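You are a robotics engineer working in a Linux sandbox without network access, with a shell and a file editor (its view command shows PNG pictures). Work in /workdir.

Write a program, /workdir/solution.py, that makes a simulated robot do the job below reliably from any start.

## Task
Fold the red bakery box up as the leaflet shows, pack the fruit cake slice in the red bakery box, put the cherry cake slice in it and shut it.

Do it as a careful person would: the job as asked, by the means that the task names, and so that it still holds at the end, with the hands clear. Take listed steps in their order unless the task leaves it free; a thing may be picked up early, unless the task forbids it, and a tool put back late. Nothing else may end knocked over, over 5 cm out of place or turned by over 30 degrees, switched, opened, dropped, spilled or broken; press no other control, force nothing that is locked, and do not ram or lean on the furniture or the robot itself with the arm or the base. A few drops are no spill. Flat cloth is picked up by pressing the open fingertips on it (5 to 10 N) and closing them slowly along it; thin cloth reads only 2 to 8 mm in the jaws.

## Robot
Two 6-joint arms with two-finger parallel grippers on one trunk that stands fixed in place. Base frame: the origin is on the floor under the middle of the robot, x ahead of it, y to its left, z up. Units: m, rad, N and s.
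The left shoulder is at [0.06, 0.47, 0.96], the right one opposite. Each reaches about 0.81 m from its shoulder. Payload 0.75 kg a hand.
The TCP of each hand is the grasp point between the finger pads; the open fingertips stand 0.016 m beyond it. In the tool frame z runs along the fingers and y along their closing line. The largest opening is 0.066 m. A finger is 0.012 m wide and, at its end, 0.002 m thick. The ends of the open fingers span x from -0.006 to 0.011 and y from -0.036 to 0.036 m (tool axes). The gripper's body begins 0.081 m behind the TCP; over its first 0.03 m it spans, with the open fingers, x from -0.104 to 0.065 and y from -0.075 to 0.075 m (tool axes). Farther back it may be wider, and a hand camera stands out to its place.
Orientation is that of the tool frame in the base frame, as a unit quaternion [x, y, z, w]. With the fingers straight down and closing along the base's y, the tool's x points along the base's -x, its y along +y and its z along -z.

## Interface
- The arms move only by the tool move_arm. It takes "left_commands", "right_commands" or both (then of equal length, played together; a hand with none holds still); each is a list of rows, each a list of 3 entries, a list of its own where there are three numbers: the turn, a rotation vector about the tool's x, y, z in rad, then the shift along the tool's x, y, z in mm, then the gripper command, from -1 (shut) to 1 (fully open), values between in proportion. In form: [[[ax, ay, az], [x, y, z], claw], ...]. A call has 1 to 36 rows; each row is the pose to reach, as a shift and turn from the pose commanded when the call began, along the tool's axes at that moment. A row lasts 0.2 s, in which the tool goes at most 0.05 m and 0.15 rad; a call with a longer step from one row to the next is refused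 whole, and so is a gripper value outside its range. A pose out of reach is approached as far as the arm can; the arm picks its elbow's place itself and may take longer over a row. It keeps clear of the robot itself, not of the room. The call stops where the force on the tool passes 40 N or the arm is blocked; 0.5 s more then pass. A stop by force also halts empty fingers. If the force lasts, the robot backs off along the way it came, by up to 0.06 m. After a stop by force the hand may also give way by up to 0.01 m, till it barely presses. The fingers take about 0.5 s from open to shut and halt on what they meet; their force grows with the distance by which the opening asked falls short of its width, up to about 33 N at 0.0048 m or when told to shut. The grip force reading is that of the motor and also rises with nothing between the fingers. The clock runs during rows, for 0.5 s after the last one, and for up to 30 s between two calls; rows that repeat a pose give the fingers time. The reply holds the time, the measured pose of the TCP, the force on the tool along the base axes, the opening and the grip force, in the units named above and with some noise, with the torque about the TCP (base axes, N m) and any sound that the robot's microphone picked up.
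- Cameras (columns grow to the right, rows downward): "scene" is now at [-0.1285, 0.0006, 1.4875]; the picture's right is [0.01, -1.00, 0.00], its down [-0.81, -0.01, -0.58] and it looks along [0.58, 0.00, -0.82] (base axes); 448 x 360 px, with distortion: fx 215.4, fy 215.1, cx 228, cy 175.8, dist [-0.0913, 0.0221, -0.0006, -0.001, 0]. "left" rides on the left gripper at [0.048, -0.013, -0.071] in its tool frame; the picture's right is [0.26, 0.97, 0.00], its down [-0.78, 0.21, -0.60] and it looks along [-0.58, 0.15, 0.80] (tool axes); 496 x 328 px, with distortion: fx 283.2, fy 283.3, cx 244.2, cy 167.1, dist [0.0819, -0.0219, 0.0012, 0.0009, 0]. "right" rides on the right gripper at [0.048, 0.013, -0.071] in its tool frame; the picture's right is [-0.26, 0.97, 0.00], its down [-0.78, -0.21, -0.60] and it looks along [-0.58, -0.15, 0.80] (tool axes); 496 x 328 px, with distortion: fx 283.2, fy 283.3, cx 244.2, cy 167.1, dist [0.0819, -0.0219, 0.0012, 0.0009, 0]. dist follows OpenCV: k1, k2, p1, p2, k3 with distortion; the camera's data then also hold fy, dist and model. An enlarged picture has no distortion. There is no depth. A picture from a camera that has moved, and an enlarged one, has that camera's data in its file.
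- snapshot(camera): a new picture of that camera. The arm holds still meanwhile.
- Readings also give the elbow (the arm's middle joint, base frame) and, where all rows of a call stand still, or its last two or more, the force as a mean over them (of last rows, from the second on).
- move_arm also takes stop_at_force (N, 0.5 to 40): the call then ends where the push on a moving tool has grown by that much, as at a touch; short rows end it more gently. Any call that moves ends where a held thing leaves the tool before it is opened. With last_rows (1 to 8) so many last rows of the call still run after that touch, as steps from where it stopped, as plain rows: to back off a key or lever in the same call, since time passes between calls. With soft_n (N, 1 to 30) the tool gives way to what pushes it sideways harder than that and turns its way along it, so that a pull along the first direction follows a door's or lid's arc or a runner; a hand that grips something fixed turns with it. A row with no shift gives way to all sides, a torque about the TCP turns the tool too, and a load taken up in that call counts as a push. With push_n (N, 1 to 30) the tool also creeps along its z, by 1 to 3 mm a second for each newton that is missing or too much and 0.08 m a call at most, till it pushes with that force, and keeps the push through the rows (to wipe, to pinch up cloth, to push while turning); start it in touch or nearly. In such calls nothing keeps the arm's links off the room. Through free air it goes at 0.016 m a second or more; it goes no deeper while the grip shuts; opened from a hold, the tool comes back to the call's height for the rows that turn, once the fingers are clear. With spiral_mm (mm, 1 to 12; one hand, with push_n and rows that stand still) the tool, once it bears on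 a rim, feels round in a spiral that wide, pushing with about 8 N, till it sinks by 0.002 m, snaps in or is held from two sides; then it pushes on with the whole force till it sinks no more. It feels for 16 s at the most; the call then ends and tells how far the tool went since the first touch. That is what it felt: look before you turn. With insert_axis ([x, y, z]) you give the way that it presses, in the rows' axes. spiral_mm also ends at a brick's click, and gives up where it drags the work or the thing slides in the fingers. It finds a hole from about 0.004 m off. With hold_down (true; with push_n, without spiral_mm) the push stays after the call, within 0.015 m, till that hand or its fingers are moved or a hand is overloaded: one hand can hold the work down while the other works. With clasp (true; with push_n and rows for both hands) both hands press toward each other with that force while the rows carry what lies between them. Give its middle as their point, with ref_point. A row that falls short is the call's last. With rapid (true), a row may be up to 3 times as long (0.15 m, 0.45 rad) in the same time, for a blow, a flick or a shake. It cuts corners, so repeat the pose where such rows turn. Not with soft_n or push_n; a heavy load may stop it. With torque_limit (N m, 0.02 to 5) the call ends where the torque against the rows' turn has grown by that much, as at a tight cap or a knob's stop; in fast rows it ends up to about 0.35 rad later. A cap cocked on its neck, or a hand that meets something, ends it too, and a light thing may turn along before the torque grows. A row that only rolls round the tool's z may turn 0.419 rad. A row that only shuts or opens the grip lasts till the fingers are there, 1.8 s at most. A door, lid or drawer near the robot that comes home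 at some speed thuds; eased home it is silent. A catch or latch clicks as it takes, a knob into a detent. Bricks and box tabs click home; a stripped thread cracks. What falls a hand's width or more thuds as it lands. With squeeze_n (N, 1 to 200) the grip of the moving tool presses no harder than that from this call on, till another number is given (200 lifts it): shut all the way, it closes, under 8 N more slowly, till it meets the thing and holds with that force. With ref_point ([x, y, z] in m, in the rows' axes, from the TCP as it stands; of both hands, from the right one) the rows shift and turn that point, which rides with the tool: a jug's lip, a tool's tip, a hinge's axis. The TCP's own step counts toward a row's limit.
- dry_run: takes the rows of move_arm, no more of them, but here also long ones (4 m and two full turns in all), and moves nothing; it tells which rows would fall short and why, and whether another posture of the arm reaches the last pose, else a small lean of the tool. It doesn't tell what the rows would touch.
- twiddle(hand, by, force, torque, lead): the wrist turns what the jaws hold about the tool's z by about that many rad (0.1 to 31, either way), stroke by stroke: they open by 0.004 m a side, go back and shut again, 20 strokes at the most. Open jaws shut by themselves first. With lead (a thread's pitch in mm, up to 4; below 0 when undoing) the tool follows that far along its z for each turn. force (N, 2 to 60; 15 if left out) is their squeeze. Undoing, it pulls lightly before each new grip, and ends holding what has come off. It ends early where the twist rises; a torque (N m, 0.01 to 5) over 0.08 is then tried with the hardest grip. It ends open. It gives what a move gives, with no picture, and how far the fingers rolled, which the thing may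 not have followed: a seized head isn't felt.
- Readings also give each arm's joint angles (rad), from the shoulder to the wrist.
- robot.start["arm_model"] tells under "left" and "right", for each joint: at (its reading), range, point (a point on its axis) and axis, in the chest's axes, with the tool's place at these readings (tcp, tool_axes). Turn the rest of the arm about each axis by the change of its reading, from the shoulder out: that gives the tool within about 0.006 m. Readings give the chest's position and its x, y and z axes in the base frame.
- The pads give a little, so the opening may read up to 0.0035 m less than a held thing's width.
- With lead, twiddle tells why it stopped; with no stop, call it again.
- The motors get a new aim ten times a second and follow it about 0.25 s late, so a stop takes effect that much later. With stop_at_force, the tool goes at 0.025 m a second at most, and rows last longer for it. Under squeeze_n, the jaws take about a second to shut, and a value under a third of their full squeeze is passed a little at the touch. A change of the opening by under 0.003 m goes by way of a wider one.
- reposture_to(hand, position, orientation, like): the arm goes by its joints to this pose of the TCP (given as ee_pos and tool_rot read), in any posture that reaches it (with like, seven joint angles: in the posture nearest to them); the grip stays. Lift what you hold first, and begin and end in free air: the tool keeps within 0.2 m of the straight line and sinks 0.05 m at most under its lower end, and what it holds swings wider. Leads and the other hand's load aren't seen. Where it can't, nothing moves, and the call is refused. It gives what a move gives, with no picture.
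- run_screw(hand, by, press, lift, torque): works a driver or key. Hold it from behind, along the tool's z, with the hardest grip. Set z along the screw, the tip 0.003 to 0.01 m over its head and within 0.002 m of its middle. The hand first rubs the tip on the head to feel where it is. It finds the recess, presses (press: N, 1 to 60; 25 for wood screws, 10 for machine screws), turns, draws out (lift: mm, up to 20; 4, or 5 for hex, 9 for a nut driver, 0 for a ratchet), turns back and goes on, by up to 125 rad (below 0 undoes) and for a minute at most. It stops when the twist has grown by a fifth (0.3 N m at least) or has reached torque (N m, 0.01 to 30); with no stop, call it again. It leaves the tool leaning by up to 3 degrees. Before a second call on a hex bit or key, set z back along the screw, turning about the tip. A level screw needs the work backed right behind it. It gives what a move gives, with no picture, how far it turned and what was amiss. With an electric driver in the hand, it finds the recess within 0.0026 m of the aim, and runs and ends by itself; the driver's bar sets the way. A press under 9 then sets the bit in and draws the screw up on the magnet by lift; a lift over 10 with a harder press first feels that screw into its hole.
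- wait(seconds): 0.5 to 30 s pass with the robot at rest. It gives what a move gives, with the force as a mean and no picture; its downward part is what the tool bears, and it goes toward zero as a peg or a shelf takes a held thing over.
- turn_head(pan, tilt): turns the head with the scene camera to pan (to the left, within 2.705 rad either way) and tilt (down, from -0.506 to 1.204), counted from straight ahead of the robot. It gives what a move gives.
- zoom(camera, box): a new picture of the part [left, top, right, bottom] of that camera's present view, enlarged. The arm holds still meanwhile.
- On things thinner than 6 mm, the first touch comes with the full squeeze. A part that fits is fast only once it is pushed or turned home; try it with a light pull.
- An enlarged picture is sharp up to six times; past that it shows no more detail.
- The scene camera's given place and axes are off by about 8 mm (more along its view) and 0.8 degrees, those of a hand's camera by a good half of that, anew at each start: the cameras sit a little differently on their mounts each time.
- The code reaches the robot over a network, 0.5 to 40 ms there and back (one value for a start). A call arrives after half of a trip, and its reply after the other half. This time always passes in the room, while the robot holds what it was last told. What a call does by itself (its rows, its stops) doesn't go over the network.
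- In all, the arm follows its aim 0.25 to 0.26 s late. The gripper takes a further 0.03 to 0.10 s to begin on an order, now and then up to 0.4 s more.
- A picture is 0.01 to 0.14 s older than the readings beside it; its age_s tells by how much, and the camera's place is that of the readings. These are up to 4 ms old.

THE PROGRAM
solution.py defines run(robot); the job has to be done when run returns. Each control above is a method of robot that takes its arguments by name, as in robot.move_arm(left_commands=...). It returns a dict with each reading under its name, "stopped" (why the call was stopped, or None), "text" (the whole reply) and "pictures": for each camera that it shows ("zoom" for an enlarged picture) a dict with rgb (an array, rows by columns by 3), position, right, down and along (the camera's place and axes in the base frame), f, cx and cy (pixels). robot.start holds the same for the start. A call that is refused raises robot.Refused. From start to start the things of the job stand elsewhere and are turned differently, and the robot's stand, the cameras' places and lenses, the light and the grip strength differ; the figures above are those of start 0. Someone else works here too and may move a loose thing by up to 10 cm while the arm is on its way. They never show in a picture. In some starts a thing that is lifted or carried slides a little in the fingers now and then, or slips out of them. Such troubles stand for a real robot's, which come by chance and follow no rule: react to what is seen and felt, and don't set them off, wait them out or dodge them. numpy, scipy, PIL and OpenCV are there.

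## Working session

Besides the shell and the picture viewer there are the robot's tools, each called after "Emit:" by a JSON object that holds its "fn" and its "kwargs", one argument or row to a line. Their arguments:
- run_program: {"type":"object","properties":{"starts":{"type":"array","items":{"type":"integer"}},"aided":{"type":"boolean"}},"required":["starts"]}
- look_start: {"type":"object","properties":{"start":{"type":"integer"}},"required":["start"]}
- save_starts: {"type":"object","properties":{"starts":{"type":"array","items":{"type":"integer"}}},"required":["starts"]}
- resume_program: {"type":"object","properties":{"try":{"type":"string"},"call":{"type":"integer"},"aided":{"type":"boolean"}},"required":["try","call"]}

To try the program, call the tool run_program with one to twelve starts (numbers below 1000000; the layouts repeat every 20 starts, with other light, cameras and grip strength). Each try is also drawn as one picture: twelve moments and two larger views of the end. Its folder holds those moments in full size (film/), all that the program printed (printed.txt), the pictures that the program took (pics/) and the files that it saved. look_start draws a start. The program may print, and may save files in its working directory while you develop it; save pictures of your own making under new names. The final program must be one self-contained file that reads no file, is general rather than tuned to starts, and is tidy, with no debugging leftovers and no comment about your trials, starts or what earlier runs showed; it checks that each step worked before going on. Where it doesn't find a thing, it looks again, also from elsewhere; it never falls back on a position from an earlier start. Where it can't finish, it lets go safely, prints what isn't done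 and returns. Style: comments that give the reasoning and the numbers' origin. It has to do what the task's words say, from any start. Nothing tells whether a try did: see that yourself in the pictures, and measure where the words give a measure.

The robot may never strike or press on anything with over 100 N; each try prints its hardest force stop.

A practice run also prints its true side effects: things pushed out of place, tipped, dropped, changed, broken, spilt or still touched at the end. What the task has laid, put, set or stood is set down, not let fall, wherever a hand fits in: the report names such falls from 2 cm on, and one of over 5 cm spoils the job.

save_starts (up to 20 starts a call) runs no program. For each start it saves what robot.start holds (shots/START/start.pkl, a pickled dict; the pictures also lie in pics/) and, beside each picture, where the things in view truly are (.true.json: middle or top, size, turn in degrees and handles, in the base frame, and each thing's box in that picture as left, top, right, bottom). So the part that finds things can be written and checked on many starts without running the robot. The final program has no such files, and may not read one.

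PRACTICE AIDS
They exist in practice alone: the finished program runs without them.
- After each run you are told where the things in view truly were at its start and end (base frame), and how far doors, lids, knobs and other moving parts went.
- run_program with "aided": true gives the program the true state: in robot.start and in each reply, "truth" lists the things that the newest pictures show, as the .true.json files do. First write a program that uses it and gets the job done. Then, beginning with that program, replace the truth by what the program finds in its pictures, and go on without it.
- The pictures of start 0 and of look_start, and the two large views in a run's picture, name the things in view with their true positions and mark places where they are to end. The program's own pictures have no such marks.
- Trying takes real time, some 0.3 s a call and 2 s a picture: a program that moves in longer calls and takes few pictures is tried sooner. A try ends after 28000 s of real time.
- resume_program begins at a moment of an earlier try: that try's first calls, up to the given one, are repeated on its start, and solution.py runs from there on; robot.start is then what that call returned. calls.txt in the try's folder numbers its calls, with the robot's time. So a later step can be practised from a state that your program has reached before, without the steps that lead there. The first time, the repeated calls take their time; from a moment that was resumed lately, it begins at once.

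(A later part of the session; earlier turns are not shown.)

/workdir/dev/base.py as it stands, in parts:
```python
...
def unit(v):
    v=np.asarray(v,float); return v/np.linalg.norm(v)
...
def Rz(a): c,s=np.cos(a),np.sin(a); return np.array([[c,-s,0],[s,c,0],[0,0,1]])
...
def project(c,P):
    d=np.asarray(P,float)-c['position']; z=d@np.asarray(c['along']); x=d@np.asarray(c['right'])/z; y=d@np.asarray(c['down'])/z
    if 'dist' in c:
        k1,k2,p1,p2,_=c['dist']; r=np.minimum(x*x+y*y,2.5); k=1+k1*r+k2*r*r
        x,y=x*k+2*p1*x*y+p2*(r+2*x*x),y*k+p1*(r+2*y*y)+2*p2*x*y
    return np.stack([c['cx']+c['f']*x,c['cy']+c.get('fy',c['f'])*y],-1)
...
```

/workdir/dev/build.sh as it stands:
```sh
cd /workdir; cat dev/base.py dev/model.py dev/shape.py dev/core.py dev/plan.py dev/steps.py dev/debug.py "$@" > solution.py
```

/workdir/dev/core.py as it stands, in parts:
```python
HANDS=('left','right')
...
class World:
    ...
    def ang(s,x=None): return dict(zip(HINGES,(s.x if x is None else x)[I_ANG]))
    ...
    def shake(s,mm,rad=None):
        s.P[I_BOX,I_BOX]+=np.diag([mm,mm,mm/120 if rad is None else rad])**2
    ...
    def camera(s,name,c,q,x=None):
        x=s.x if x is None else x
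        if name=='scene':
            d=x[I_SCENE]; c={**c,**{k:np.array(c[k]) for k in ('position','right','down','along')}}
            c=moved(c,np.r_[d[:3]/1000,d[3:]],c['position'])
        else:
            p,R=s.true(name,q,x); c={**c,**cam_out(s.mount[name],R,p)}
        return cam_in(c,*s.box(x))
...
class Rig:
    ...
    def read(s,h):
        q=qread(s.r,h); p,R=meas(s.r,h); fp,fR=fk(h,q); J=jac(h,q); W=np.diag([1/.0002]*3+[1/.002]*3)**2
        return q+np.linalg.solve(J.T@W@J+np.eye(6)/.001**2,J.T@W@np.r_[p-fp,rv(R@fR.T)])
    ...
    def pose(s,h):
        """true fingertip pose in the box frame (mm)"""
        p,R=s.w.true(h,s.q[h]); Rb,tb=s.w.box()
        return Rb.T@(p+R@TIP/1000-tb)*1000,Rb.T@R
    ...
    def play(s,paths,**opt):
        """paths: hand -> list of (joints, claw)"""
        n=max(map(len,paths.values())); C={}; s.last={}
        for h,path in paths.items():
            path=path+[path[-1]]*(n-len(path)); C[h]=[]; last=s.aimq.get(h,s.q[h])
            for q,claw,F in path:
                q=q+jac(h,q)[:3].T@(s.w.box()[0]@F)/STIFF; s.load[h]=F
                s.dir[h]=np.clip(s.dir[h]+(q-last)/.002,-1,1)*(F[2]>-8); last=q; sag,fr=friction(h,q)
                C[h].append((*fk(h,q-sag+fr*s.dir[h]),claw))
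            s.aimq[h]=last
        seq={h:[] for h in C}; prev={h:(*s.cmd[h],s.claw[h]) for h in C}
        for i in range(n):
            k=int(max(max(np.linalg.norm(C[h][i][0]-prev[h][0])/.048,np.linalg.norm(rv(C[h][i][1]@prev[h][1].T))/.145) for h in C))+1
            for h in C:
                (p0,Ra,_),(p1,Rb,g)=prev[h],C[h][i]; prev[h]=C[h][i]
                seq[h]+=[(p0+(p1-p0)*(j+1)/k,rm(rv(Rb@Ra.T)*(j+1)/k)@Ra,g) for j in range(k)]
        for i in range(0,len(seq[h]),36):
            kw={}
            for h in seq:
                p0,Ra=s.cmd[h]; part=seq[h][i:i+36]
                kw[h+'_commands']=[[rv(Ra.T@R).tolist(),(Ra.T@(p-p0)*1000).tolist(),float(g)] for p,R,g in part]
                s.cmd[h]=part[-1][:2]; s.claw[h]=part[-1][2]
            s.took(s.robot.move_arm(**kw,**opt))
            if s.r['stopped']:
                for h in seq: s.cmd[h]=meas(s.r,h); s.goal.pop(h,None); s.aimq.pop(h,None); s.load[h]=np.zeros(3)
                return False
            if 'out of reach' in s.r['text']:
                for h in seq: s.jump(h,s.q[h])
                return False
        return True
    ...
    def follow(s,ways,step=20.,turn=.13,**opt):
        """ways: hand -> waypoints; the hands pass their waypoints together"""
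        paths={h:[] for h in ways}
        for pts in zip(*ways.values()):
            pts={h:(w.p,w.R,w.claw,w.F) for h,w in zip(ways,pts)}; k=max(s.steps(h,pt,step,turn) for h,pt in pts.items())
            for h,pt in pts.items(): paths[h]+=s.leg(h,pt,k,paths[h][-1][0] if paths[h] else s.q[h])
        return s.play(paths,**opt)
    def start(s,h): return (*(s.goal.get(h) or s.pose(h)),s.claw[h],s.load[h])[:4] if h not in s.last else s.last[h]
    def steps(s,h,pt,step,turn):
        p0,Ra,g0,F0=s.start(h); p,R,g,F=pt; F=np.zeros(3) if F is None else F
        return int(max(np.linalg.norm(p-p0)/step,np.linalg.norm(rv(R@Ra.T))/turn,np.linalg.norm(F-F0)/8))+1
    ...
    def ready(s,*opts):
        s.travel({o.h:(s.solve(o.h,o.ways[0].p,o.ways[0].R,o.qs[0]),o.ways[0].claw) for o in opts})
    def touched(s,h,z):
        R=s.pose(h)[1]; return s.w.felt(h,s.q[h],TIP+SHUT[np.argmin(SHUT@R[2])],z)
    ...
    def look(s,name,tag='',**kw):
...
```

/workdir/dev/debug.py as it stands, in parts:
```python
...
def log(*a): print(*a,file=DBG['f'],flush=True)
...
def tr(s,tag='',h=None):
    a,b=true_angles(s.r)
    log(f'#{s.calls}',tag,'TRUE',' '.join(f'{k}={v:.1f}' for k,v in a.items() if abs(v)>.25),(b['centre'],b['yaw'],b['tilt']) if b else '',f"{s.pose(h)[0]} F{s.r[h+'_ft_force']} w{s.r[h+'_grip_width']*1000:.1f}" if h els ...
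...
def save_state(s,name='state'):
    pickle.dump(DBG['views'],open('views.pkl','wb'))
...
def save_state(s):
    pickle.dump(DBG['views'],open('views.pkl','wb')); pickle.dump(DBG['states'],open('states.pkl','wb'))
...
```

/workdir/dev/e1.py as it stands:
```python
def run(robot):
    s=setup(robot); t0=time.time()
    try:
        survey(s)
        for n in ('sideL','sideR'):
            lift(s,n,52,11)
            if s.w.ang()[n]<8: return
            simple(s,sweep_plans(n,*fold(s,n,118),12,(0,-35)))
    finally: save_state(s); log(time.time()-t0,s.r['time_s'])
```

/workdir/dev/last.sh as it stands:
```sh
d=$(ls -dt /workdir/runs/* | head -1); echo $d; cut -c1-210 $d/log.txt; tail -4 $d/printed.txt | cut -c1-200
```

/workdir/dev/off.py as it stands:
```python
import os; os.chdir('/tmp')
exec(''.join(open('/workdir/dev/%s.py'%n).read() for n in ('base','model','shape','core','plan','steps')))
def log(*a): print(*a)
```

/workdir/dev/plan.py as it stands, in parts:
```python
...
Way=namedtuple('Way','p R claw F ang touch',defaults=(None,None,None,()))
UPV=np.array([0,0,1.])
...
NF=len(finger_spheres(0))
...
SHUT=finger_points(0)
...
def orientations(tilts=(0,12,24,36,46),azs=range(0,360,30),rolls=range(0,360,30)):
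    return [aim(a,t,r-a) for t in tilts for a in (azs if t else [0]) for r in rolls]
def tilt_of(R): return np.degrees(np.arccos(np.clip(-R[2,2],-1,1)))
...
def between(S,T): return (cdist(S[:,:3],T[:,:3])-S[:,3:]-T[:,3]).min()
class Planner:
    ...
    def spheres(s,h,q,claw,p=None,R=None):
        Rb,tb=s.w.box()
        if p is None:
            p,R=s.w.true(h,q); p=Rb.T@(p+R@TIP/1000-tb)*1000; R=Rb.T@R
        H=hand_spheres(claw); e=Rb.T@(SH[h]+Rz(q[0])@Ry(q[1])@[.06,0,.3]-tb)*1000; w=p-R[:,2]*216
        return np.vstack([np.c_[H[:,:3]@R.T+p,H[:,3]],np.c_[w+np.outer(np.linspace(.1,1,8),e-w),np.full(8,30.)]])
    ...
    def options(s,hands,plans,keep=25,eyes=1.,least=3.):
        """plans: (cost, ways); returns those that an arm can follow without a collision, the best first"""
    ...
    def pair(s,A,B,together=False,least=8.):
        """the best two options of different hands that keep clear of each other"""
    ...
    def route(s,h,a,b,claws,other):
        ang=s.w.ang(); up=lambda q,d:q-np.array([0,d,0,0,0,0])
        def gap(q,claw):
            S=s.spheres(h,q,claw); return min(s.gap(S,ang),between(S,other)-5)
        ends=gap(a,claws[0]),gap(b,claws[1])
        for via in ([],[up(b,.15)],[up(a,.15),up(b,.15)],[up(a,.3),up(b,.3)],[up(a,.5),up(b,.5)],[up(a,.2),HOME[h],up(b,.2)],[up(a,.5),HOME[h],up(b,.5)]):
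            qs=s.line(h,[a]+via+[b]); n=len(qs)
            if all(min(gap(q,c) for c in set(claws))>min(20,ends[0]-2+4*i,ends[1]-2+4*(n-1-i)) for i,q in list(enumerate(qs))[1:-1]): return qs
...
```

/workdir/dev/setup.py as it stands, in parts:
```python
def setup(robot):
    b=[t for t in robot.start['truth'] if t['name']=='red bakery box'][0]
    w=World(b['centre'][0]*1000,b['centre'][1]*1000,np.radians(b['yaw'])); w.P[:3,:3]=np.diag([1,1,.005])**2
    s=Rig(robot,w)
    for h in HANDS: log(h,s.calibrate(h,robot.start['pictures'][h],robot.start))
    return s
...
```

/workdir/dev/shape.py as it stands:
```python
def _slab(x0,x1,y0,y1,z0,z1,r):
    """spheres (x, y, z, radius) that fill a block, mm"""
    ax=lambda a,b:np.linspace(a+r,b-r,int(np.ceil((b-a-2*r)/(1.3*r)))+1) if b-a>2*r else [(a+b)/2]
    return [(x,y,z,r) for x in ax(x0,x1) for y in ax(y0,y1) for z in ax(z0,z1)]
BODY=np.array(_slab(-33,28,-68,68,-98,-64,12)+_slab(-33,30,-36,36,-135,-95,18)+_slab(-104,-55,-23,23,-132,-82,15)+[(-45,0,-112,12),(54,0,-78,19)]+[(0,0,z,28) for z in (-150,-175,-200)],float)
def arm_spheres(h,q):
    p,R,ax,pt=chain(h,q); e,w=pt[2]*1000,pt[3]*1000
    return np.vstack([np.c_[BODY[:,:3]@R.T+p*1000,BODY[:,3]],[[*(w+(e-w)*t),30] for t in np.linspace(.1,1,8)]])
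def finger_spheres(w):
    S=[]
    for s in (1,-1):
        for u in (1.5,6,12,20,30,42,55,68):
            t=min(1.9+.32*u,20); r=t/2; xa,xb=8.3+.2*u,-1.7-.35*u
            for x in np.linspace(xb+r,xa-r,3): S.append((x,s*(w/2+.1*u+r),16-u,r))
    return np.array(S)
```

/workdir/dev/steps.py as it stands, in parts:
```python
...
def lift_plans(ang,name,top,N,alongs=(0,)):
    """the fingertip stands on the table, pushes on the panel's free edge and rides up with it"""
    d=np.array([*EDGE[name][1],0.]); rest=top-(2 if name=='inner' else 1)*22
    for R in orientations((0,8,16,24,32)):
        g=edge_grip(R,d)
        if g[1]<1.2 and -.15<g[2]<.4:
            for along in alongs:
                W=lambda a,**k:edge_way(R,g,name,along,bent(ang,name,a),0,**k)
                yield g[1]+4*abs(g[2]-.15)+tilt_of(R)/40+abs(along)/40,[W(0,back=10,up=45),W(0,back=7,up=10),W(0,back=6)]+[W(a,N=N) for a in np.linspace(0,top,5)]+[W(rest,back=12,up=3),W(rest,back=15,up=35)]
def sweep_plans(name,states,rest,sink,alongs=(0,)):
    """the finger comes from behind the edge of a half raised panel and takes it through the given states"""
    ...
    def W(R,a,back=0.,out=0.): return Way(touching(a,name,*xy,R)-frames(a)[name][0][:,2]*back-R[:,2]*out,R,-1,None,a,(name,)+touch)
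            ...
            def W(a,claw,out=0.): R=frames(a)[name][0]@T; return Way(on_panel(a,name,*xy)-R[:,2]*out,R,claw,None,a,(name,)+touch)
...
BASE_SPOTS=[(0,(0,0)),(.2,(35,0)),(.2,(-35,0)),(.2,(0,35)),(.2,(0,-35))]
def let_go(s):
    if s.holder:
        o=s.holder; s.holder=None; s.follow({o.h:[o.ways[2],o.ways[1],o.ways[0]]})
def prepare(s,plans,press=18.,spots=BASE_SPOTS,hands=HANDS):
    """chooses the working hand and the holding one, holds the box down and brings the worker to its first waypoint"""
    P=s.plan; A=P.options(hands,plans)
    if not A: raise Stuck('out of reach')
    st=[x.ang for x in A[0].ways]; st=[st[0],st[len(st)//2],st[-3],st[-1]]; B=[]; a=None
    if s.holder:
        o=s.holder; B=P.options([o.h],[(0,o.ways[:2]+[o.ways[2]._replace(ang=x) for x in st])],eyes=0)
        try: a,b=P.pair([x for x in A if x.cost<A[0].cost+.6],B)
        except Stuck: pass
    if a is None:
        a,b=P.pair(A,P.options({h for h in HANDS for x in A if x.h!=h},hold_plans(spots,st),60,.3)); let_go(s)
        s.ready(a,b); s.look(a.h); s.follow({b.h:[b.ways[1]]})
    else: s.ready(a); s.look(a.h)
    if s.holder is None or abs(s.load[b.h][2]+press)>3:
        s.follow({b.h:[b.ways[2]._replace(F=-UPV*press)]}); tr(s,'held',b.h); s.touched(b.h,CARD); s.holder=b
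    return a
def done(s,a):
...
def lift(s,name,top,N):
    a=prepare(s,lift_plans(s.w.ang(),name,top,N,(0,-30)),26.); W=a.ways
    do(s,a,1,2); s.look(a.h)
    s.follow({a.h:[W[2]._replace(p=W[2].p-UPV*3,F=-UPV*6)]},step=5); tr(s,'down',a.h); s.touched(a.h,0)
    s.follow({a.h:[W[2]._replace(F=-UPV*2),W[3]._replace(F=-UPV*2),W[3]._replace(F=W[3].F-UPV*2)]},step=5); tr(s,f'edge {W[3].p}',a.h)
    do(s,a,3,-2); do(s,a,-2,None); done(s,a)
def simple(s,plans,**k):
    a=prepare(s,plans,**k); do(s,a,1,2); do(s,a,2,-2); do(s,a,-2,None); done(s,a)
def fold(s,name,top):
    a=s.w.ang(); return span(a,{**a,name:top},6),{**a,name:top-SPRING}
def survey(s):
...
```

View /workdir/pics/m.png

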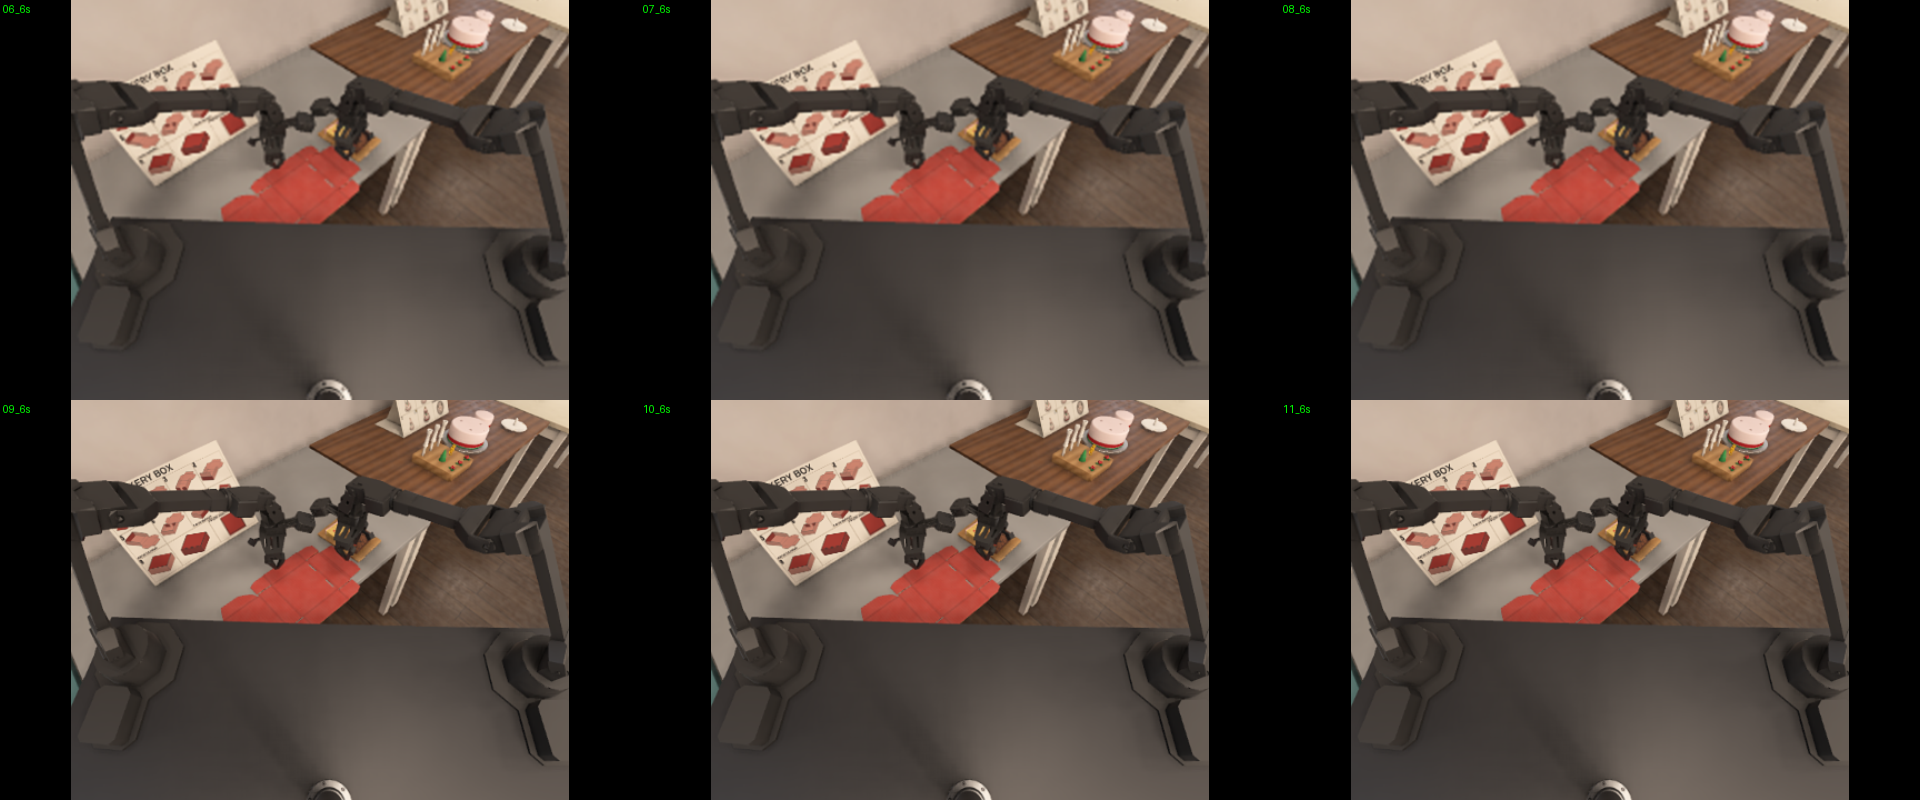

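```bash
cd /workdir; cat > /tmp/t3.py <<'EOF'
exec(open('/workdir/dev/off.py').read())
import glob
d=glob.glob('/workdir/runs/028*')[0]; ST=pickle.load(open(d+'/states.pkl','rb'))
for k in (4,5):
    st=pickle.loads(ST[k]); w=World.__new__(World); w.__dict__.update(st['w']); P=Planner(w)
    S,T=[P.spheres(h,st['q'][h],1) for h in HANDS]; D=cdist(S[:,:3],T[:,:3])-S[:,3:]-T[:,3]; i,j=np.unravel_index(D.argmin(),D.shape)
    H=np.vstack([finger_spheres(66),BODY]); print(k,D.min(),H[i],H[j],st['q'])
c=st['scene']; im=cv2.imread(d+'/film/11_6s.png'); print(im.shape); sc=im.shape[1]/448; c=w.camera('scene',c,None); z=5
im=cv2.resize(im,None,fx=z,fy=z,interpolation=cv2.INTER_CUBIC); im=np.clip((im/255.)**.6*255,0,255).astype(np.uint8)
for X in (S,T):
    for x in X[NF:]:
        u=(project(c,x[:3])+.5)*sc*z; r=c['f']*x[3]/((x[:3]-c['position'])@c['along'])*sc*z; cv2.circle(im,(int(u[0]),int(u[1])),int(r),(0,255,0),1)
cv2.imwrite('/workdir/pics/m.png',im[300:1000,700:1800])
EOF
python3 /tmp/t3.py
```

```text
4 13.285684389014676 [ -89.    8. -107.   15.] [-89.   8. -97.  15.] {'left': array([-0.773 ,  0.4171,  1.6581,  0.0279,  1.0768,  0.5517]), 'right': array([ 0.912 ,  0.8174,  0.9216, -0.0155,  1.4144, -0.2298])}
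5 14.14601551172236 [ -89.    8. -117.   15.] [ -89.    8. -107.   15.] {'left': array([-0.7843,  0.4252,  1.6546,  0.0276,  1.0769,  0.5931]), 'right': array([ 0.9068,  0.7727,  0.9917, -0.0261,  1.3954, -0.3069])}
(400, 640, 3)
```

View /workdir/pics/m.png

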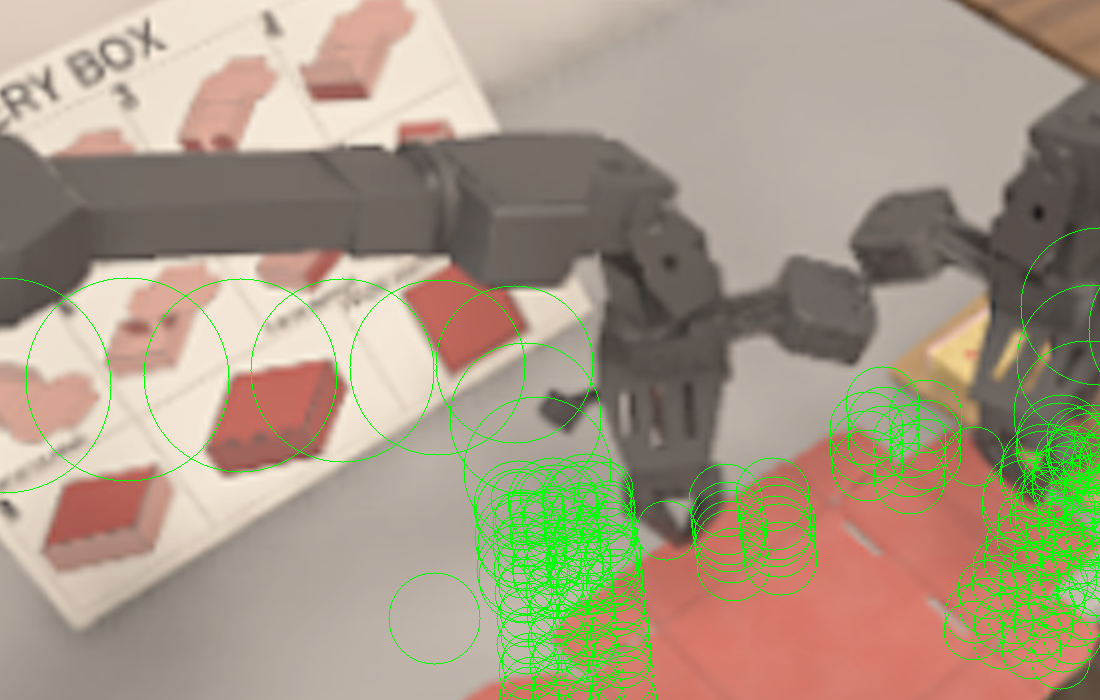

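```bash
cd /workdir; python3 - <<'EOF'
p='/workdir/dev/shape.py'; s=open(p).read()
i=s.index('BODY='); j=s.index('def finger_spheres')
s=s[:i]+'''def _corners(x0,x1,y0,y1,z0,z1,r=5):
    return [(x,y,z,r) for x in (x0+r,x1-r) for y in (y0+r,y1-r) for z in (z0+r,z1-r)]
RAIL=(-33,28,-70,70,-98,-64); MOTOR=(-33,30,-36,36,-135,-95); MOUNT=(-106,-55,-24,24,-134,-82)
BODY=np.array(_slab(*RAIL,16)+_corners(*RAIL)+_slab(*MOTOR,20)+_slab(*MOUNT,18)+_corners(*MOUNT)+[(-45,0,-112,12),(54,0,-78,19)]+[(0,0,z,28) for z in (-150,-175,-200)],float)
'''+s[j:]
open(p,'w').write(s)
p='/workdir/dev/plan.py'; s=open(p).read()
s=s.replace("        for via in ([],","        if between(s.spheres(h,b,claws[1]),other)<6: return None\n        for via in ([],")
open(p,'w').write(s)
EOF
sh dev/build.sh dev/setup.py dev/e1.py; python3 -c "
exec(open('/workdir/dev/off.py').read()); print(len(BODY))"
```

```text
77
```

Emit:
{"fn": "run_program", "kwargs": {
  "starts": [5],
  "aided": true
}}

```text
start 5: the program ran to its end; ended at 36 s after 21 calls; force stops 0; side effects: sb box is still touched; picture: runs/029_start5/film.png
truly, at the start (base frame, m): red bakery box middle [0.349, 0.092, 0.741], turned 44.0 degrees; fruit cake slice middle [0.532, -0.085, 0.76], turned -38.0 degrees; red bakery box inside top [0.348, 0.093, 0.743], turned 44.0 degrees; cherry cake slice middle [0.591, -0.017, 0.76], turned -45.0 degrees; red bakery box left front ear middle [0.346, -0.051, 0.741], turned to -0.0 degrees (shut 90.0, open 0.0); red bakery box left side middle [0.276, 0.02, 0.741], turned to -0.0 degrees (shut 90.0, open 0.0); red bakery box wall top middle [0.439, 0.0, 0.741], turned to -0.0 degrees (shut 90.0, open 0.0); red bakery box inner wall middle [0.459,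 -0.021, 0.741], turned to -0.0 degrees (shut 90.0, open 0.0); red bakery box front wall middle [0.419, 0.02, 0.741], turned to -0.0 degrees (shut 90.0, open 0.0); red bakery box right back ear middle [0.353, 0.234, 0.741], turned to 0.0 degrees (shut 90.0, open 0.0); red bakery box right side middle [0.422, 0.163, 0.741], turned to -0.0 degrees (shut 90.0, open 0.0); red bakery box back wall middle [0.279, 0.163, 0.741], turned to -0.0 degrees (shut 90.0, open 0.0); red bakery box right lid wing middle [0.276, 0.297, 0.741], turned to 0.0 degrees (shut 90.0, open 0.0); red bakery box lid middle [0.213, 0.231, 0.741], turned to 0.0 degrees (shut 90.0, open 0.0); serving board middle [0.562, -0.051, 0.745], turned -41.0 degrees; red bakery box left back ear middle [0.207, 0.092, 0.741], turned to 0.0 degrees (shut 90.0, open 0.0)
truly, at the end (base frame, m): red bakery box middle [0.352, 0.093, 0.741], turned 46.0 degrees; fruit cake slice middle [0.532, -0.085, 0.76], turned -38.0 degrees; red bakery box inside top [0.351, 0.094, 0.743], turned 46.0 degrees; cherry cake slice middle [0.591, -0.017, 0.76], turned -45.0 degrees; red bakery box right side middle [0.424, 0.166, 0.742], turned to 0.1 degrees (shut 90.0, open 0.0); red bakery box left side middle [0.281, 0.02, 0.742], turned to 1.0 degrees (shut 90.0, open 0.0); red bakery box back wall middle [0.281, 0.163, 0.741], turned to 0.1 degrees (shut 90.0, open 0.0); red bakery box front wall middle [0.424, 0.023, 0.741], turned to 0.0 degrees (shut 90.0, open 0.0); red bakery box left front ear middle [0.352, -0.05, 0.742], turned to -0.0 degrees (shut 90.0, open 0.0); red bakery box right back ear middle [0.353, 0.235, 0.742], turned to 0.0 degrees (shut 90.0, open 0.0); red bakery box right front ear middle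 [0.495, 0.096, 0.742], turned to 0.0 degrees (shut 90.0, open 0.0); red bakery box wall top middle [0.444, 0.003, 0.742], turned to -0.0 degrees (shut 90.0, open 0.0); red bakery box left back ear middle [0.21, 0.09, 0.742], turned to 0.0 degrees (shut 90.0, open 0.0); red bakery box inner wall middle [0.465, -0.017, 0.742], turned to -0.0 degrees (shut 90.0, open 0.0); red bakery box lid middle [0.214, 0.229, 0.742], turned to -0.1 degrees (shut 90.0, open 0.0); red bakery box right lid wing middle [0.275, 0.296, 0.742], turned to 0.0 degrees (shut 90.0, open 0.0)
truly, parts that move: red bakery box left front ear turns from 90 (shut) to 0 (open) degrees: -0 at the start, -0 to -0 on the way, -0 at the end; red bakery box left side turns from 90 (shut) to 0 (open) degrees: -0 at the start, -0 to 1 on the way, 1 at the end; red bakery box wall top turns from 90 (shut) to 0 (open) degrees: -0 at the start, -0 to -0 on the way, -0 at the end; red bakery box inner wall turns from 90 (shut) to 0 (open) degrees: -0 at the start, -0 to -0 on the way, -0 at the end; red bakery box front wall turns from 90 (shut) to 0 (open) degrees: -0 at the start, -0 to -0 on the way, 0 at the end; red bakery box right back ear turns from 90 (shut) to 0 (open) degrees: 0 at the start, 0 to 0 on the way, 0 at the end; red bakery box right side turns from 90 (shut) to 0 (open) degrees: -0 at the start, -0 to 0.1 on the way, 0.1 at the end; red bakery box back wall turns from 90 (shut) to 0 (open) degrees: -0 at the start, -0 to 0.1 on the way, 0.1 at the end
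```

```bash
sh /workdir/dev/last.sh
```

```text
/workdir/runs/029_start5
left 0.9833333333333333
right 1.0
pair cost 0.2 gap 48 [('left', 0.1, 34, (0, 0, 90)), ('right', 0.1, 99, (0, 0, -30))] 25 25
mount 0.95
#2 v1 left  (269, 272, 0.9) box [349.  92.] 44.0  ([0.349, 0.092, 0.741], 44.0, 0)
mount 0.9833333333333333
#3 v2 right  (179, 182, 1.2) box [349.  92.] 44.0  ([0.349, 0.092, 0.741], 44.0, 0)
pair cost 0.4 gap 57 [('left', 0.4, 99, (0, 0, -120)), ('right', 0.1, 74, (0, 0, -30))] 25 25
#7 v3 left  (186, 188, 1.1) box [349.  92.] 44.0  ([0.349, 0.092, 0.741], 44.0, 0)
#8 v4 right  (230, 232, 0.7) box [349.  92.] 44.0  ([0.349, 0.092, 0.741], 44.0, 0)
#9 v5 scene  (187, 187, 2.0) box [348.9  91.9] 44.0  ([0.349, 0.092, 0.741], 44.0, 0)
pair cost 3.6 gap 35 [('right', 3.2, 13, (60, 8, 150)), ('left', 0.5, 78, (0, 0, 30))] 41 120
#12 v6 right  (22, 22, 0.2) box [348.9  91.9] 44.0  ([0.349, 0.092, 0.741], 44.0, 0)
#14 held TRUE  ([0.349, 0.092, 0.741], 44.0, 0) [33.5  3.   3.6] F[0.2, -0.9, 15.7] w0.0
felt left 0.6 sd 2.2
#15 1:2 aim [-136.7  -25.    10.7] TRUE  ([0.349, 0.092, 0.741], 44.0, 0) [-139.   -25.1    8.1] F[-7.7, -13.6, 4.1] w0.0
#16 v7 right  (8, 8, 0.2) box [348.9  91.9] 44.0  ([0.349, 0.092, 0.741], 44.0, 0)
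#17 down TRUE  ([0.349, 0.092, 0.741], 44.0, 0) [-140.1  -26.1   -9.6] F[-6.4, -13.5, 5.5] w0.0
felt right -10.3 sd 1.3
#18 edge [-129.7  -25.     0.7] TRUE sideL=0.7 ([0.352, 0.093, 0.741], 45.0, 0) [-126.1  -28.6   -1. ] F[-4.6, -1.9, -5.8] w0.0
#19 3:-2 aim [-111.1  -25.    41.5] TRUE sideL=1.0 ([0.352, 0.093, 0.741], 46.0, 0) [-109.8  -30.7   37.9] F[-8.1, -13.1, 0.1] w0.0
#20 -2:None aim [-138.5  -25.    61.3] TRUE sideL=1.0 ([0.352, 0.093, 0.741], 46.0, 0) [-140.4  -24.9   57.1] F[2.7, 4.1, -8.4] w0.0
#21 v8 right  (16, 18, 1.0) box [349.9  90.9] 44.3  ([0.352, 0.093, 0.741], 46.0, 0)
34.92020535469055 35.6
```

```bash
cd /workdir; cat > /tmp/t4.py <<'EOF'
exec(open('/workdir/dev/off.py').read())
ims=[]
X,Y=np.meshgrid(np.arange(.85,.1,-.0025),np.arange(.6,-.5,-.0025),indexing='ij')
for n in range(20):
    st=pickle.load(open(f'/workdir/shots/{n}/start.pkl','rb')); c=st['pictures']['scene']
    u=project(c,np.stack([X,Y,np.full_like(X,.74)],-1)).astype(np.float32)
    im=cv2.remap(c['rgb'],u[...,0],u[...,1],cv2.INTER_CUBIC); im=np.clip((im/255.)**.75*255,0,255).astype(np.uint8).copy()
    cv2.putText(im,str(n),(5,20),0,.7,(0,255,0),2); ims.append(im)
cv2.imwrite('/workdir/pics/m.png',np.vstack([np.hstack(ims[i:i+4]) for i in range(0,20,4)])[...,::-1])
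EOF
python3 /tmp/t4.py
```

```text
(no output)
```

View /workdir/pics/m.png

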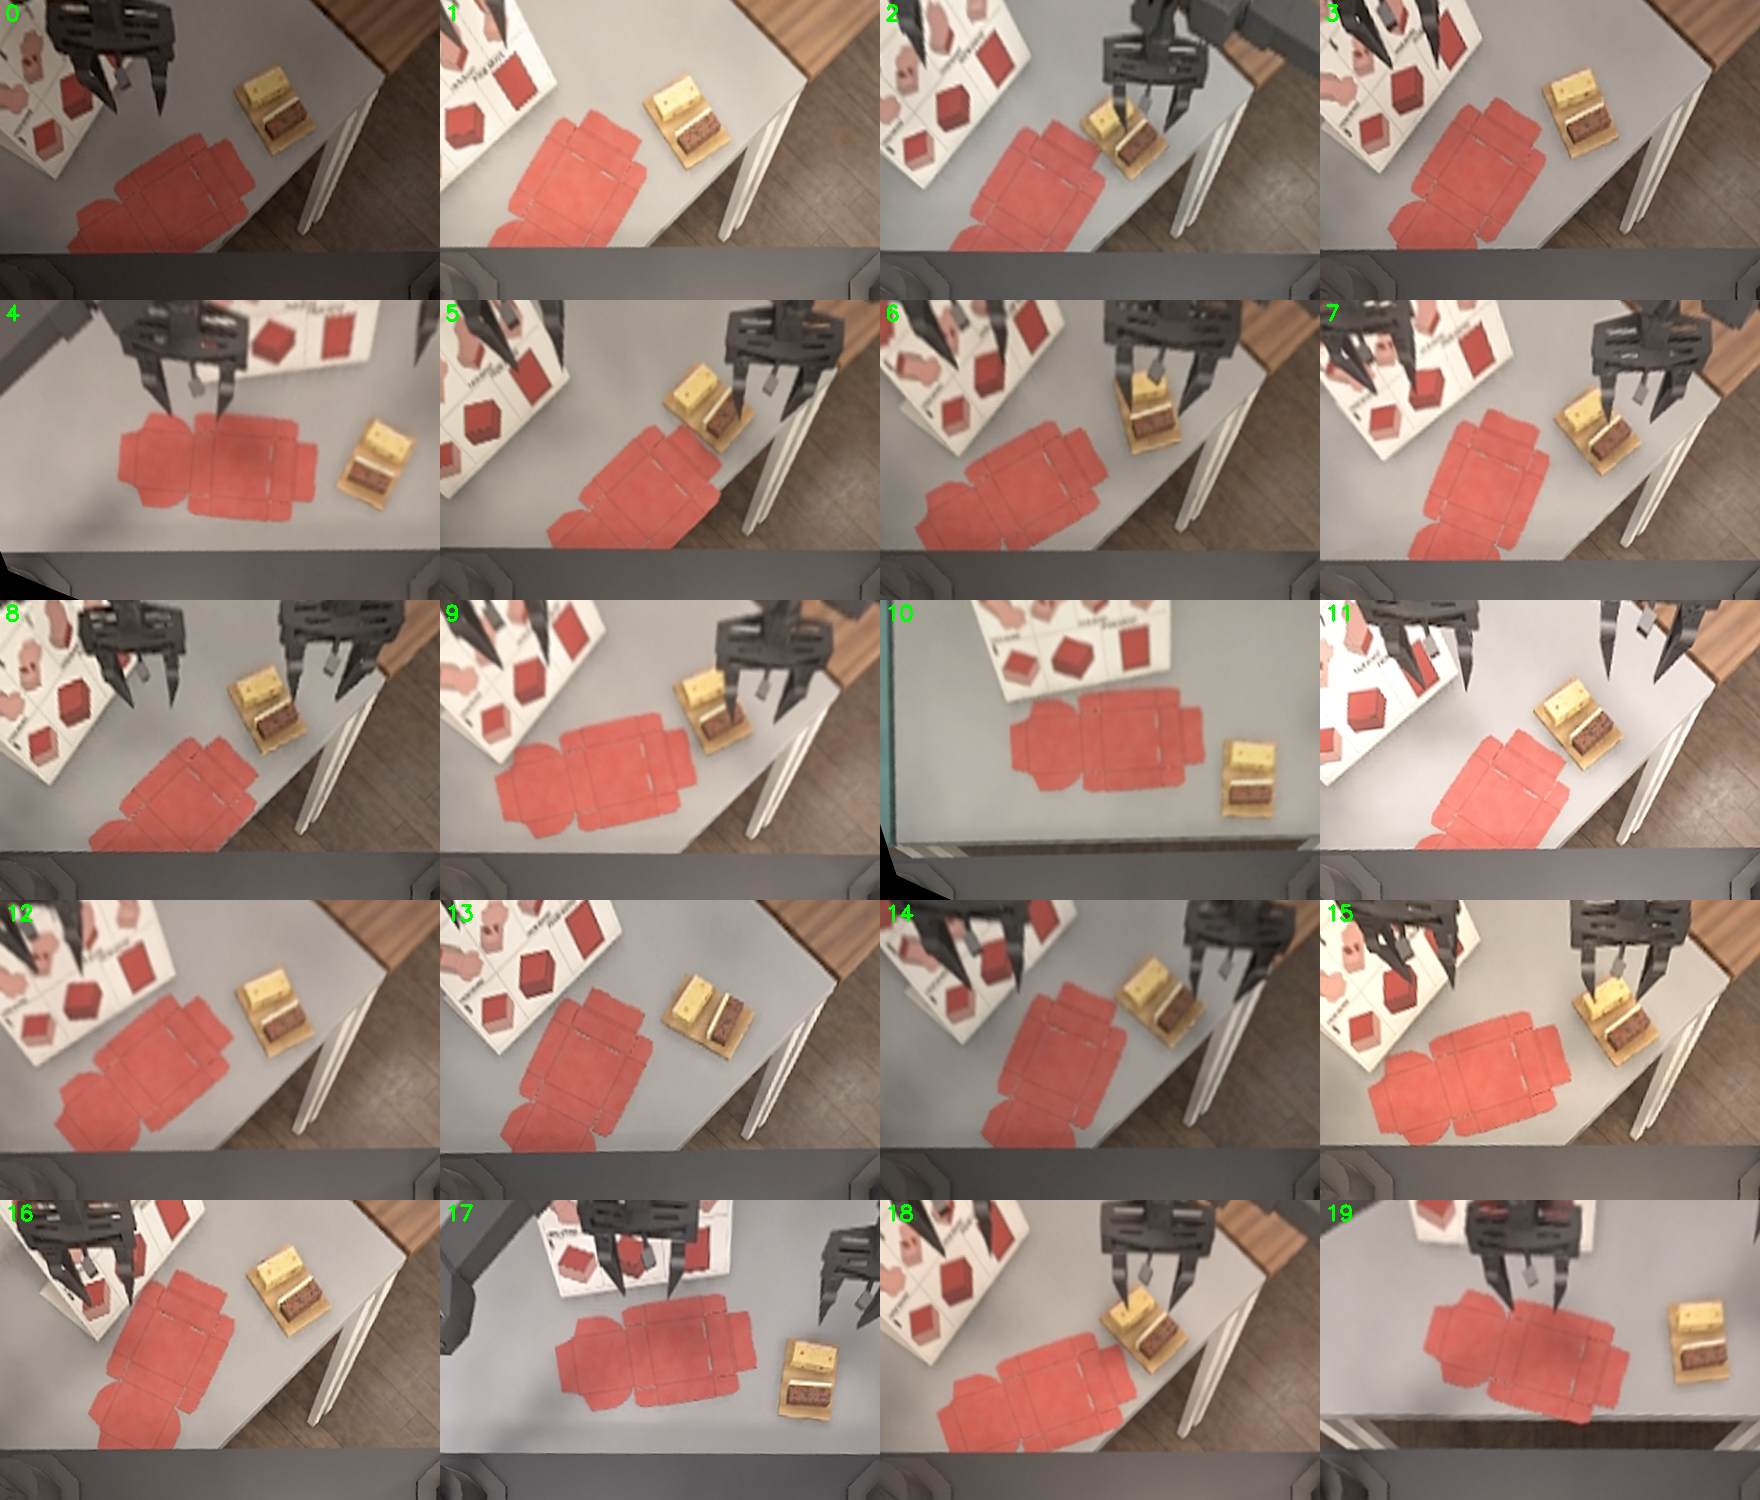

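```bash
cd /workdir; python3 - <<'EOF'
p='/workdir/dev/core.py'; s=open(p).read()
s=s.replace("*(F[2]>-8)","")
open(p,'w').write(s)
p='/workdir/dev/steps.py'; s=open(p).read()
s=s.replace("""        s.follow({b.h:[b.ways[2]._replace(F=-UPV*press)]}); tr(s,'held',b.h); s.touched(b.h,CARD); s.holder=b
""","""        bear(s,[b],press); s.holder=b
""").replace("abs(s.load[b.h][2]+press)>3","abs(s.press-press)>3")
s=s.replace("def let_go(s):",'''def bear(s,opts,press):
    F={o.h:press for o in opts}; s.press=press
    for k in range(3):
        s.follow({o.h:[o.ways[2]._replace(F=-UPV*F[o.h])] for o in opts})
        for o in opts: tr(s,f'held {F[o.h]:.0f}',o.h)
        short={h:press-s.r[h+'_ft_force'][2] for h in F}
        if max(short.values())<3: break
        F={h:F[h]+np.clip(short[h]*1.2,-5,10) for h in F}
    for o in opts: s.touched(o.h,CARD)
    return F
def drag_plans(ang,spots,goal):
    for cost,spot in spots:
        a=np.array([*spot,0.]); at=lambda t:Rz(goal[2]*t)@a+np.array([*goal[:2],0])*t
        for R in orientations(rolls=range(0,360,45)):
            z=UPV*(CARD-(SHUT@R.T)[:,2].min()); W=lambda t,out=0.:Way(at(t)+z-R[:,2]*out,R,-1,None,ang,('table',))
            yield cost+tilt_of(R)/40,[W(0,60),W(0,12),W(0),W(.33),W(.67),W(1),W(1,12),W(1,60)]
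def drag(s,to):
    let_go(s); ang=s.w.ang(); P=s.plan; x=s.w.x[:3].copy(); goal=np.r_[(Rz(-x[2])@np.r_[to[:2]-x[:2],0])[:2],to[2]-x[2]]
    A=P.options(['left'],drag_plans(ang,[(0,(0,150)),(.2,(35,150)),(.4,(0,100)),(.6,(40,60))],goal),eyes=.3); B=P.options(['right'],drag_plans(ang,[(0,(0,-40)),(.1,(-40,-40))],goal),eyes=.3)
    opts=P.pair(A,B,True); s.ready(*opts); s.follow({o.h:o.ways[1:2] for o in opts}); F=bear(s,opts,15)
    pull={o.h:unit(o.ways[5].p-o.ways[2].p)*4 for o in opts}; before=np.array([s.pose(o.h)[0] for o in opts])
    s.follow({o.h:[w._replace(F=pull[o.h]-UPV*F[o.h]) for w in o.ways[2:6]]+[o.ways[5]._replace(F=-UPV*F[o.h])] for o in opts},step=10)
    for o in opts: tr(s,f'dragged {o.ways[5].p}',o.h)
    after=np.array([s.pose(o.h)[0] for o in opts]); s.follow({o.h:o.ways[5:] for o in opts})
    u,v=before[1]-before[0],after[1]-after[0]; turn=np.arctan2(u[0]*v[1]-u[1]*v[0],u[:2]@v[:2])
    s.w.x[:2]+=(Rz(x[2])@(after.mean(0)-Rz(turn)@before.mean(0)))[:2]; s.w.x[2]+=turn; s.w.shake(8,.05); s.goal.clear()
    for n in ('scene',)+HANDS: s.look(n,reaches=(30,20,12,8,5,3,3))
def let_go(s):''')
s=s.replace("W(0,back=10,up=45),W(0,back=7,up=10),W(0,back=6)","W(0,back=10,up=45),W(0,back=8,up=10),W(0,back=7)").replace("(0,-30)),26.)","(0,-30)),24.)")
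open(p,'w').write(s)
EOF
cat > dev/e1.py <<'EOF'
def run(robot):
    s=setup(robot); t0=time.time()
    try:
        survey(s); drag(s,np.array([385,135,np.radians(37)]))
        for n in ('sideL','sideR'):
            lift(s,n,52,11)
            if s.w.ang()[n]<8: return
            simple(s,sweep_plans(n,*fold(s,n,118),12,(0,-35)))
    except Exception: import traceback; log(traceback.format_exc()[-900:])
    finally: save_state(s); log(time.time()-t0,s.r['time_s'])
EOF
sh dev/build.sh dev/setup.py dev/e1.py
```

```text
(no output)
```

Emit:
{"fn": "run_program", "kwargs": {
  "starts": [0],
  "aided": true
}}

```text
start 0: the program ran to its end; ended at 39 s after 28 calls; force stops 0; side effects: sb box is still touched; picture: runs/030_start0/film.png
truly, at the start (base frame, m): red bakery box middle [0.351, 0.151, 0.741], turned 32.0 degrees; fruit cake slice middle [0.536, -0.107, 0.76], turned -56.0 degrees; red bakery box inside top [0.35, 0.153, 0.743], turned 32.0 degrees; cherry cake slice middle [0.613, -0.061, 0.76], turned -63.0 degrees; red bakery box back wall middle [0.298, 0.236, 0.741], turned to -0.0 degrees (shut 90.0, open 0.0); red bakery box left side middle [0.264, 0.097, 0.741], turned to -0.0 degrees (shut 90.0, open 0.0); red bakery box left back ear middle [0.212, 0.182, 0.741], turned to 0.0 degrees (shut 90.0, open 0.0); red bakery box front wall middle [0.404, 0.067, 0.741], turned to -0.0 degrees (shut 90.0, open 0.0); red bakery box right side middle [0.438, 0.205, 0.741], turned to -0.0 degrees (shut 90.0, open 0.0); red bakery box right back ear middle [0.385, 0.29, 0.741], turned to 0.0 degrees (shut 90.0, open 0.0); red bakery box left front ear middle [0.317, 0.013, 0.741], turned to -0.0 degrees (shut 90.0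, open 0.0); red bakery box wall top middle [0.419, 0.042, 0.741], turned to -0.0 degrees (shut 90.0, open 0.0); red bakery box lid middle [0.248, 0.316, 0.741], turned to 0.0 degrees (shut 90.0, open 0.0); red bakery box right front ear middle [0.49, 0.12, 0.741], turned to -0.0 degrees (shut 90.0, open 0.0); red bakery box inner wall middle [0.434, 0.018, 0.741], turned to 0.0 degrees (shut 90.0, open 0.0); red bakery box right lid wing middle [0.324, 0.367, 0.741], turned to 0.0 degrees (shut 90.0, open 0.0)
truly, at the end (base frame, m): red bakery box middle [0.38, 0.141, 0.741], turned 36.0 degrees; fruit cake slice middle [0.536, -0.107, 0.76], turned -56.0 degrees; red bakery box inside top [0.379, 0.143, 0.743], turned 36.0 degrees; cherry cake slice middle [0.613, -0.061, 0.76], turned -63.0 degrees; red bakery box right side middle [0.462, 0.201, 0.741], turned to 0.1 degrees (shut 90.0, open 0.0); red bakery box left side middle [0.297, 0.081, 0.742], turned to 0.0 degrees (shut 90.0, open 0.0); red bakery box back wall middle [0.321, 0.222, 0.741], turned to 0.1 degrees (shut 90.0, open 0.0); red bakery box left front ear middle [0.356, 0.0, 0.742], turned to 0.0 degrees (shut 90.0, open 0.0); red bakery box front wall middle [0.438, 0.06, 0.742], turned to 0.0 degrees (shut 90.0, open 0.0); red bakery box right back ear middle [0.404, 0.281, 0.742], turned to 0.1 degrees (shut 90.0, open 0.0); red bakery box right front ear middle [0.521, 0.12, 0.742], turned to 0.0 degrees (shut 90.0, open 0.0); red bakery box wall top middle [0.455, 0.037, 0.742], turned to -0.0 degrees (shut 90.0, open 0.0); red bakery box left back ear middle [0.239, 0.162, 0.742], turned to 0.1 degrees (shut 90.0, open 0.0); red bakery box inner wall middle [0.472, 0.014, 0.742], turned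 to -0.0 degrees (shut 90.0, open 0.0); red bakery box lid middle [0.266, 0.298, 0.742], turned to -0.1 degrees (shut 90.0, open 0.0); red bakery box right lid wing middle [0.338, 0.355, 0.742], turned to 0.2 degrees (shut 90.0, open 0.0)
truly, parts that move: red bakery box back wall turns from 90 (shut) to 0 (open) degrees: -0 at the start, -0.1 to 0.1 on the way, 0.1 at the end; red bakery box left side turns from 90 (shut) to 0 (open) degrees: -0 at the start, -0 to 0.1 on the way, 0 at the end; red bakery box left back ear turns from 90 (shut) to 0 (open) degrees: 0 at the start, 0 to 0.1 on the way, 0.1 at the end; red bakery box front wall turns from 90 (shut) to 0 (open) degrees: -0 at the start, -0 to -0 on the way, 0 at the end; red bakery box right side turns from 90 (shut) to 0 (open) degrees: -0 at the start, -0 to 0.1 on the way, 0.1 at the end; red bakery box right back ear turns from 90 (shut) to 0 (open) degrees: 0 at the start, 0 to 0.1 on the way, 0.1 at the end; red bakery box left front ear turns from 90 (shut) to 0 (open) degrees: -0 at the start, -0 to -0 on the way, 0 at the end; red bakery box wall top turns from 90 (shut) to 0 (open) degrees: -0 at the start, -0 to -0 on the way, -0 at the end
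```

```bash
sh /workdir/dev/last.sh
```

```text
/workdir/runs/030_start0
left 0.9833333333333333
right 0.65
pair cost 0.7 gap 80 [('left', 0.1, 55, (0, 0, 90)), ('right', 0.6, 87, (30, 15, 30))] 25 25
mount 0.9833333333333333
#2 v1 left  (261, 263, 1.1) box [351. 151.] 32.0  ([0.351, 0.151, 0.741], 32.0, 0)
mount 1.0
#3 v2 right  (169, 172, 3.2) box [351.  151.1] 32.1  ([0.351, 0.151, 0.741], 32.0, 0)
pair cost 0.4 gap 50 [('left', 0.2, 99, (0, 0, 120)), ('right', 0.1, 77, (0, 0, -60))] 25 25
#5 v3 left  (166, 166, 0.4) box [351.  151.1] 32.1  ([0.351, 0.151, 0.741], 32.0, 0)
#6 v4 right  (243, 246, 1.5) box [351.  151.1] 32.1  ([0.351, 0.151, 0.741], 32.0, 0)
#7 v5 scene  (270, 270, 1.3) box [351.  151.1] 32.1  ([0.351, 0.151, 0.741], 32.0, 0)
pair cost 1.4 gap 27 [('left', 0.5, 18, (90, 12, 180)), ('right', 0.9, 54, (60, 24, 30))] 25 25
#11 held 15 TRUE wingL=0.3 ([0.351, 0.151, 0.741], 32.0, 0) [ -1.4 149.6   5.6] F[3.8, -4.0, 28.7] w0.0
#11 held 15 TRUE wingL=0.3 ([0.351, 0.151, 0.741], 32.0, 0) [-43.1 -43.7   4. ] F[-10.9, -24.4, 17.0] w0.0
felt left 1.5 sd 2.5
felt right -1.0 sd 2.0
#12 dragged [  7.4 117.7   4. ] TRUE wingL=0.3 ([0.378, 0.14, 0.741], 36.0, 0) [  6.1 122.7   4.5] F[-9.4, 10.5, 23.5] w0.0
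#12 dragged [-16.2 -75.    5.1] TRUE wingL=0.3 ([0.378, 0.14, 0.741], 36.0, 0) [-18.1 -76.4   5.1] F[-8.9, -13.9, 12.6] w0.0
#14 v6 scene  (244, 245, 0.9) box [378.8 141.3] 36.1  ([0.379, 0.141, 0.742], 36.0, 0)
#15 v7 left  (99, 101, 0.3) box [378.9 141.2] 36.1  ([0.379, 0.141, 0.742], 36.0, 0)
#16 v8 right  (39, 40, 0.7) box [378.9 141.3] 36.1  ([0.379, 0.141, 0.742], 36.0, 0)
pair cost 3.0 gap 28 [('right', 2.6, 14, (-30, 8, 60)), ('left', 0.4, 78, (0, 0, 90))] 50 82
#19 v9 right  (48, 48, 0.6) box [378.8 141.3] 36.1  ([0.379, 0.141, 0.742], 36.0, 0)
#21 held 24 TRUE  ([0.379, 0.141, 0.741], 36.0, 0) [33.   4.9  4. ] F[-3.9, 1.8, 30.4] w0.0
felt left 1.0 sd 2.0
#22 1:2 aim [-137.7  -35.    10.6] TRUE  ([0.379, 0.141, 0.741], 36.0, 0) [-138.3  -35.3   11.9] F[-1.1, -0.4, 3.9] w0.0
#23 v10 right  (22, 22, 0.2) box [378.8 141.3] 36.1  ([0.379, 0.141, 0.741], 36.0, 0)
#24 down TRUE  ([0.379, 0.141, 0.741], 36.0, 0) [-139.1  -35.7    0.4] F[-11.4, -27.3, 14.0] w0.0
felt right -0.1 sd 1.2
#25 edge [-129.7  -35.     0.6] TRUE  ([0.38, 0.141, 0.741], 36.0, 0) [-113.5  -50.2    5.4] F[0.9, 2.1, -7.1] w0.0
#26 3:-2 aim [-111.1  -35.    41.1] TRUE  ([0.38, 0.141, 0.741], 36.0, 0) [-105.7  -45.2   36.7] F[-8.8, -19.4, 2.0] w0.0
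#27 -2:None aim [-138.5  -35.    61. ] TRUE  ([0.38, 0.141, 0.741], 36.0, 0) [-138.8  -35.3   60.4] F[3.3, 9.9, -6.3] w0.0
#28 v11 right  (50, 50, 0.4) box [379.3 141.5] 36.1  ([0.38, 0.141, 0.741], 36.0, 0)
45.22795581817627 39.3
```

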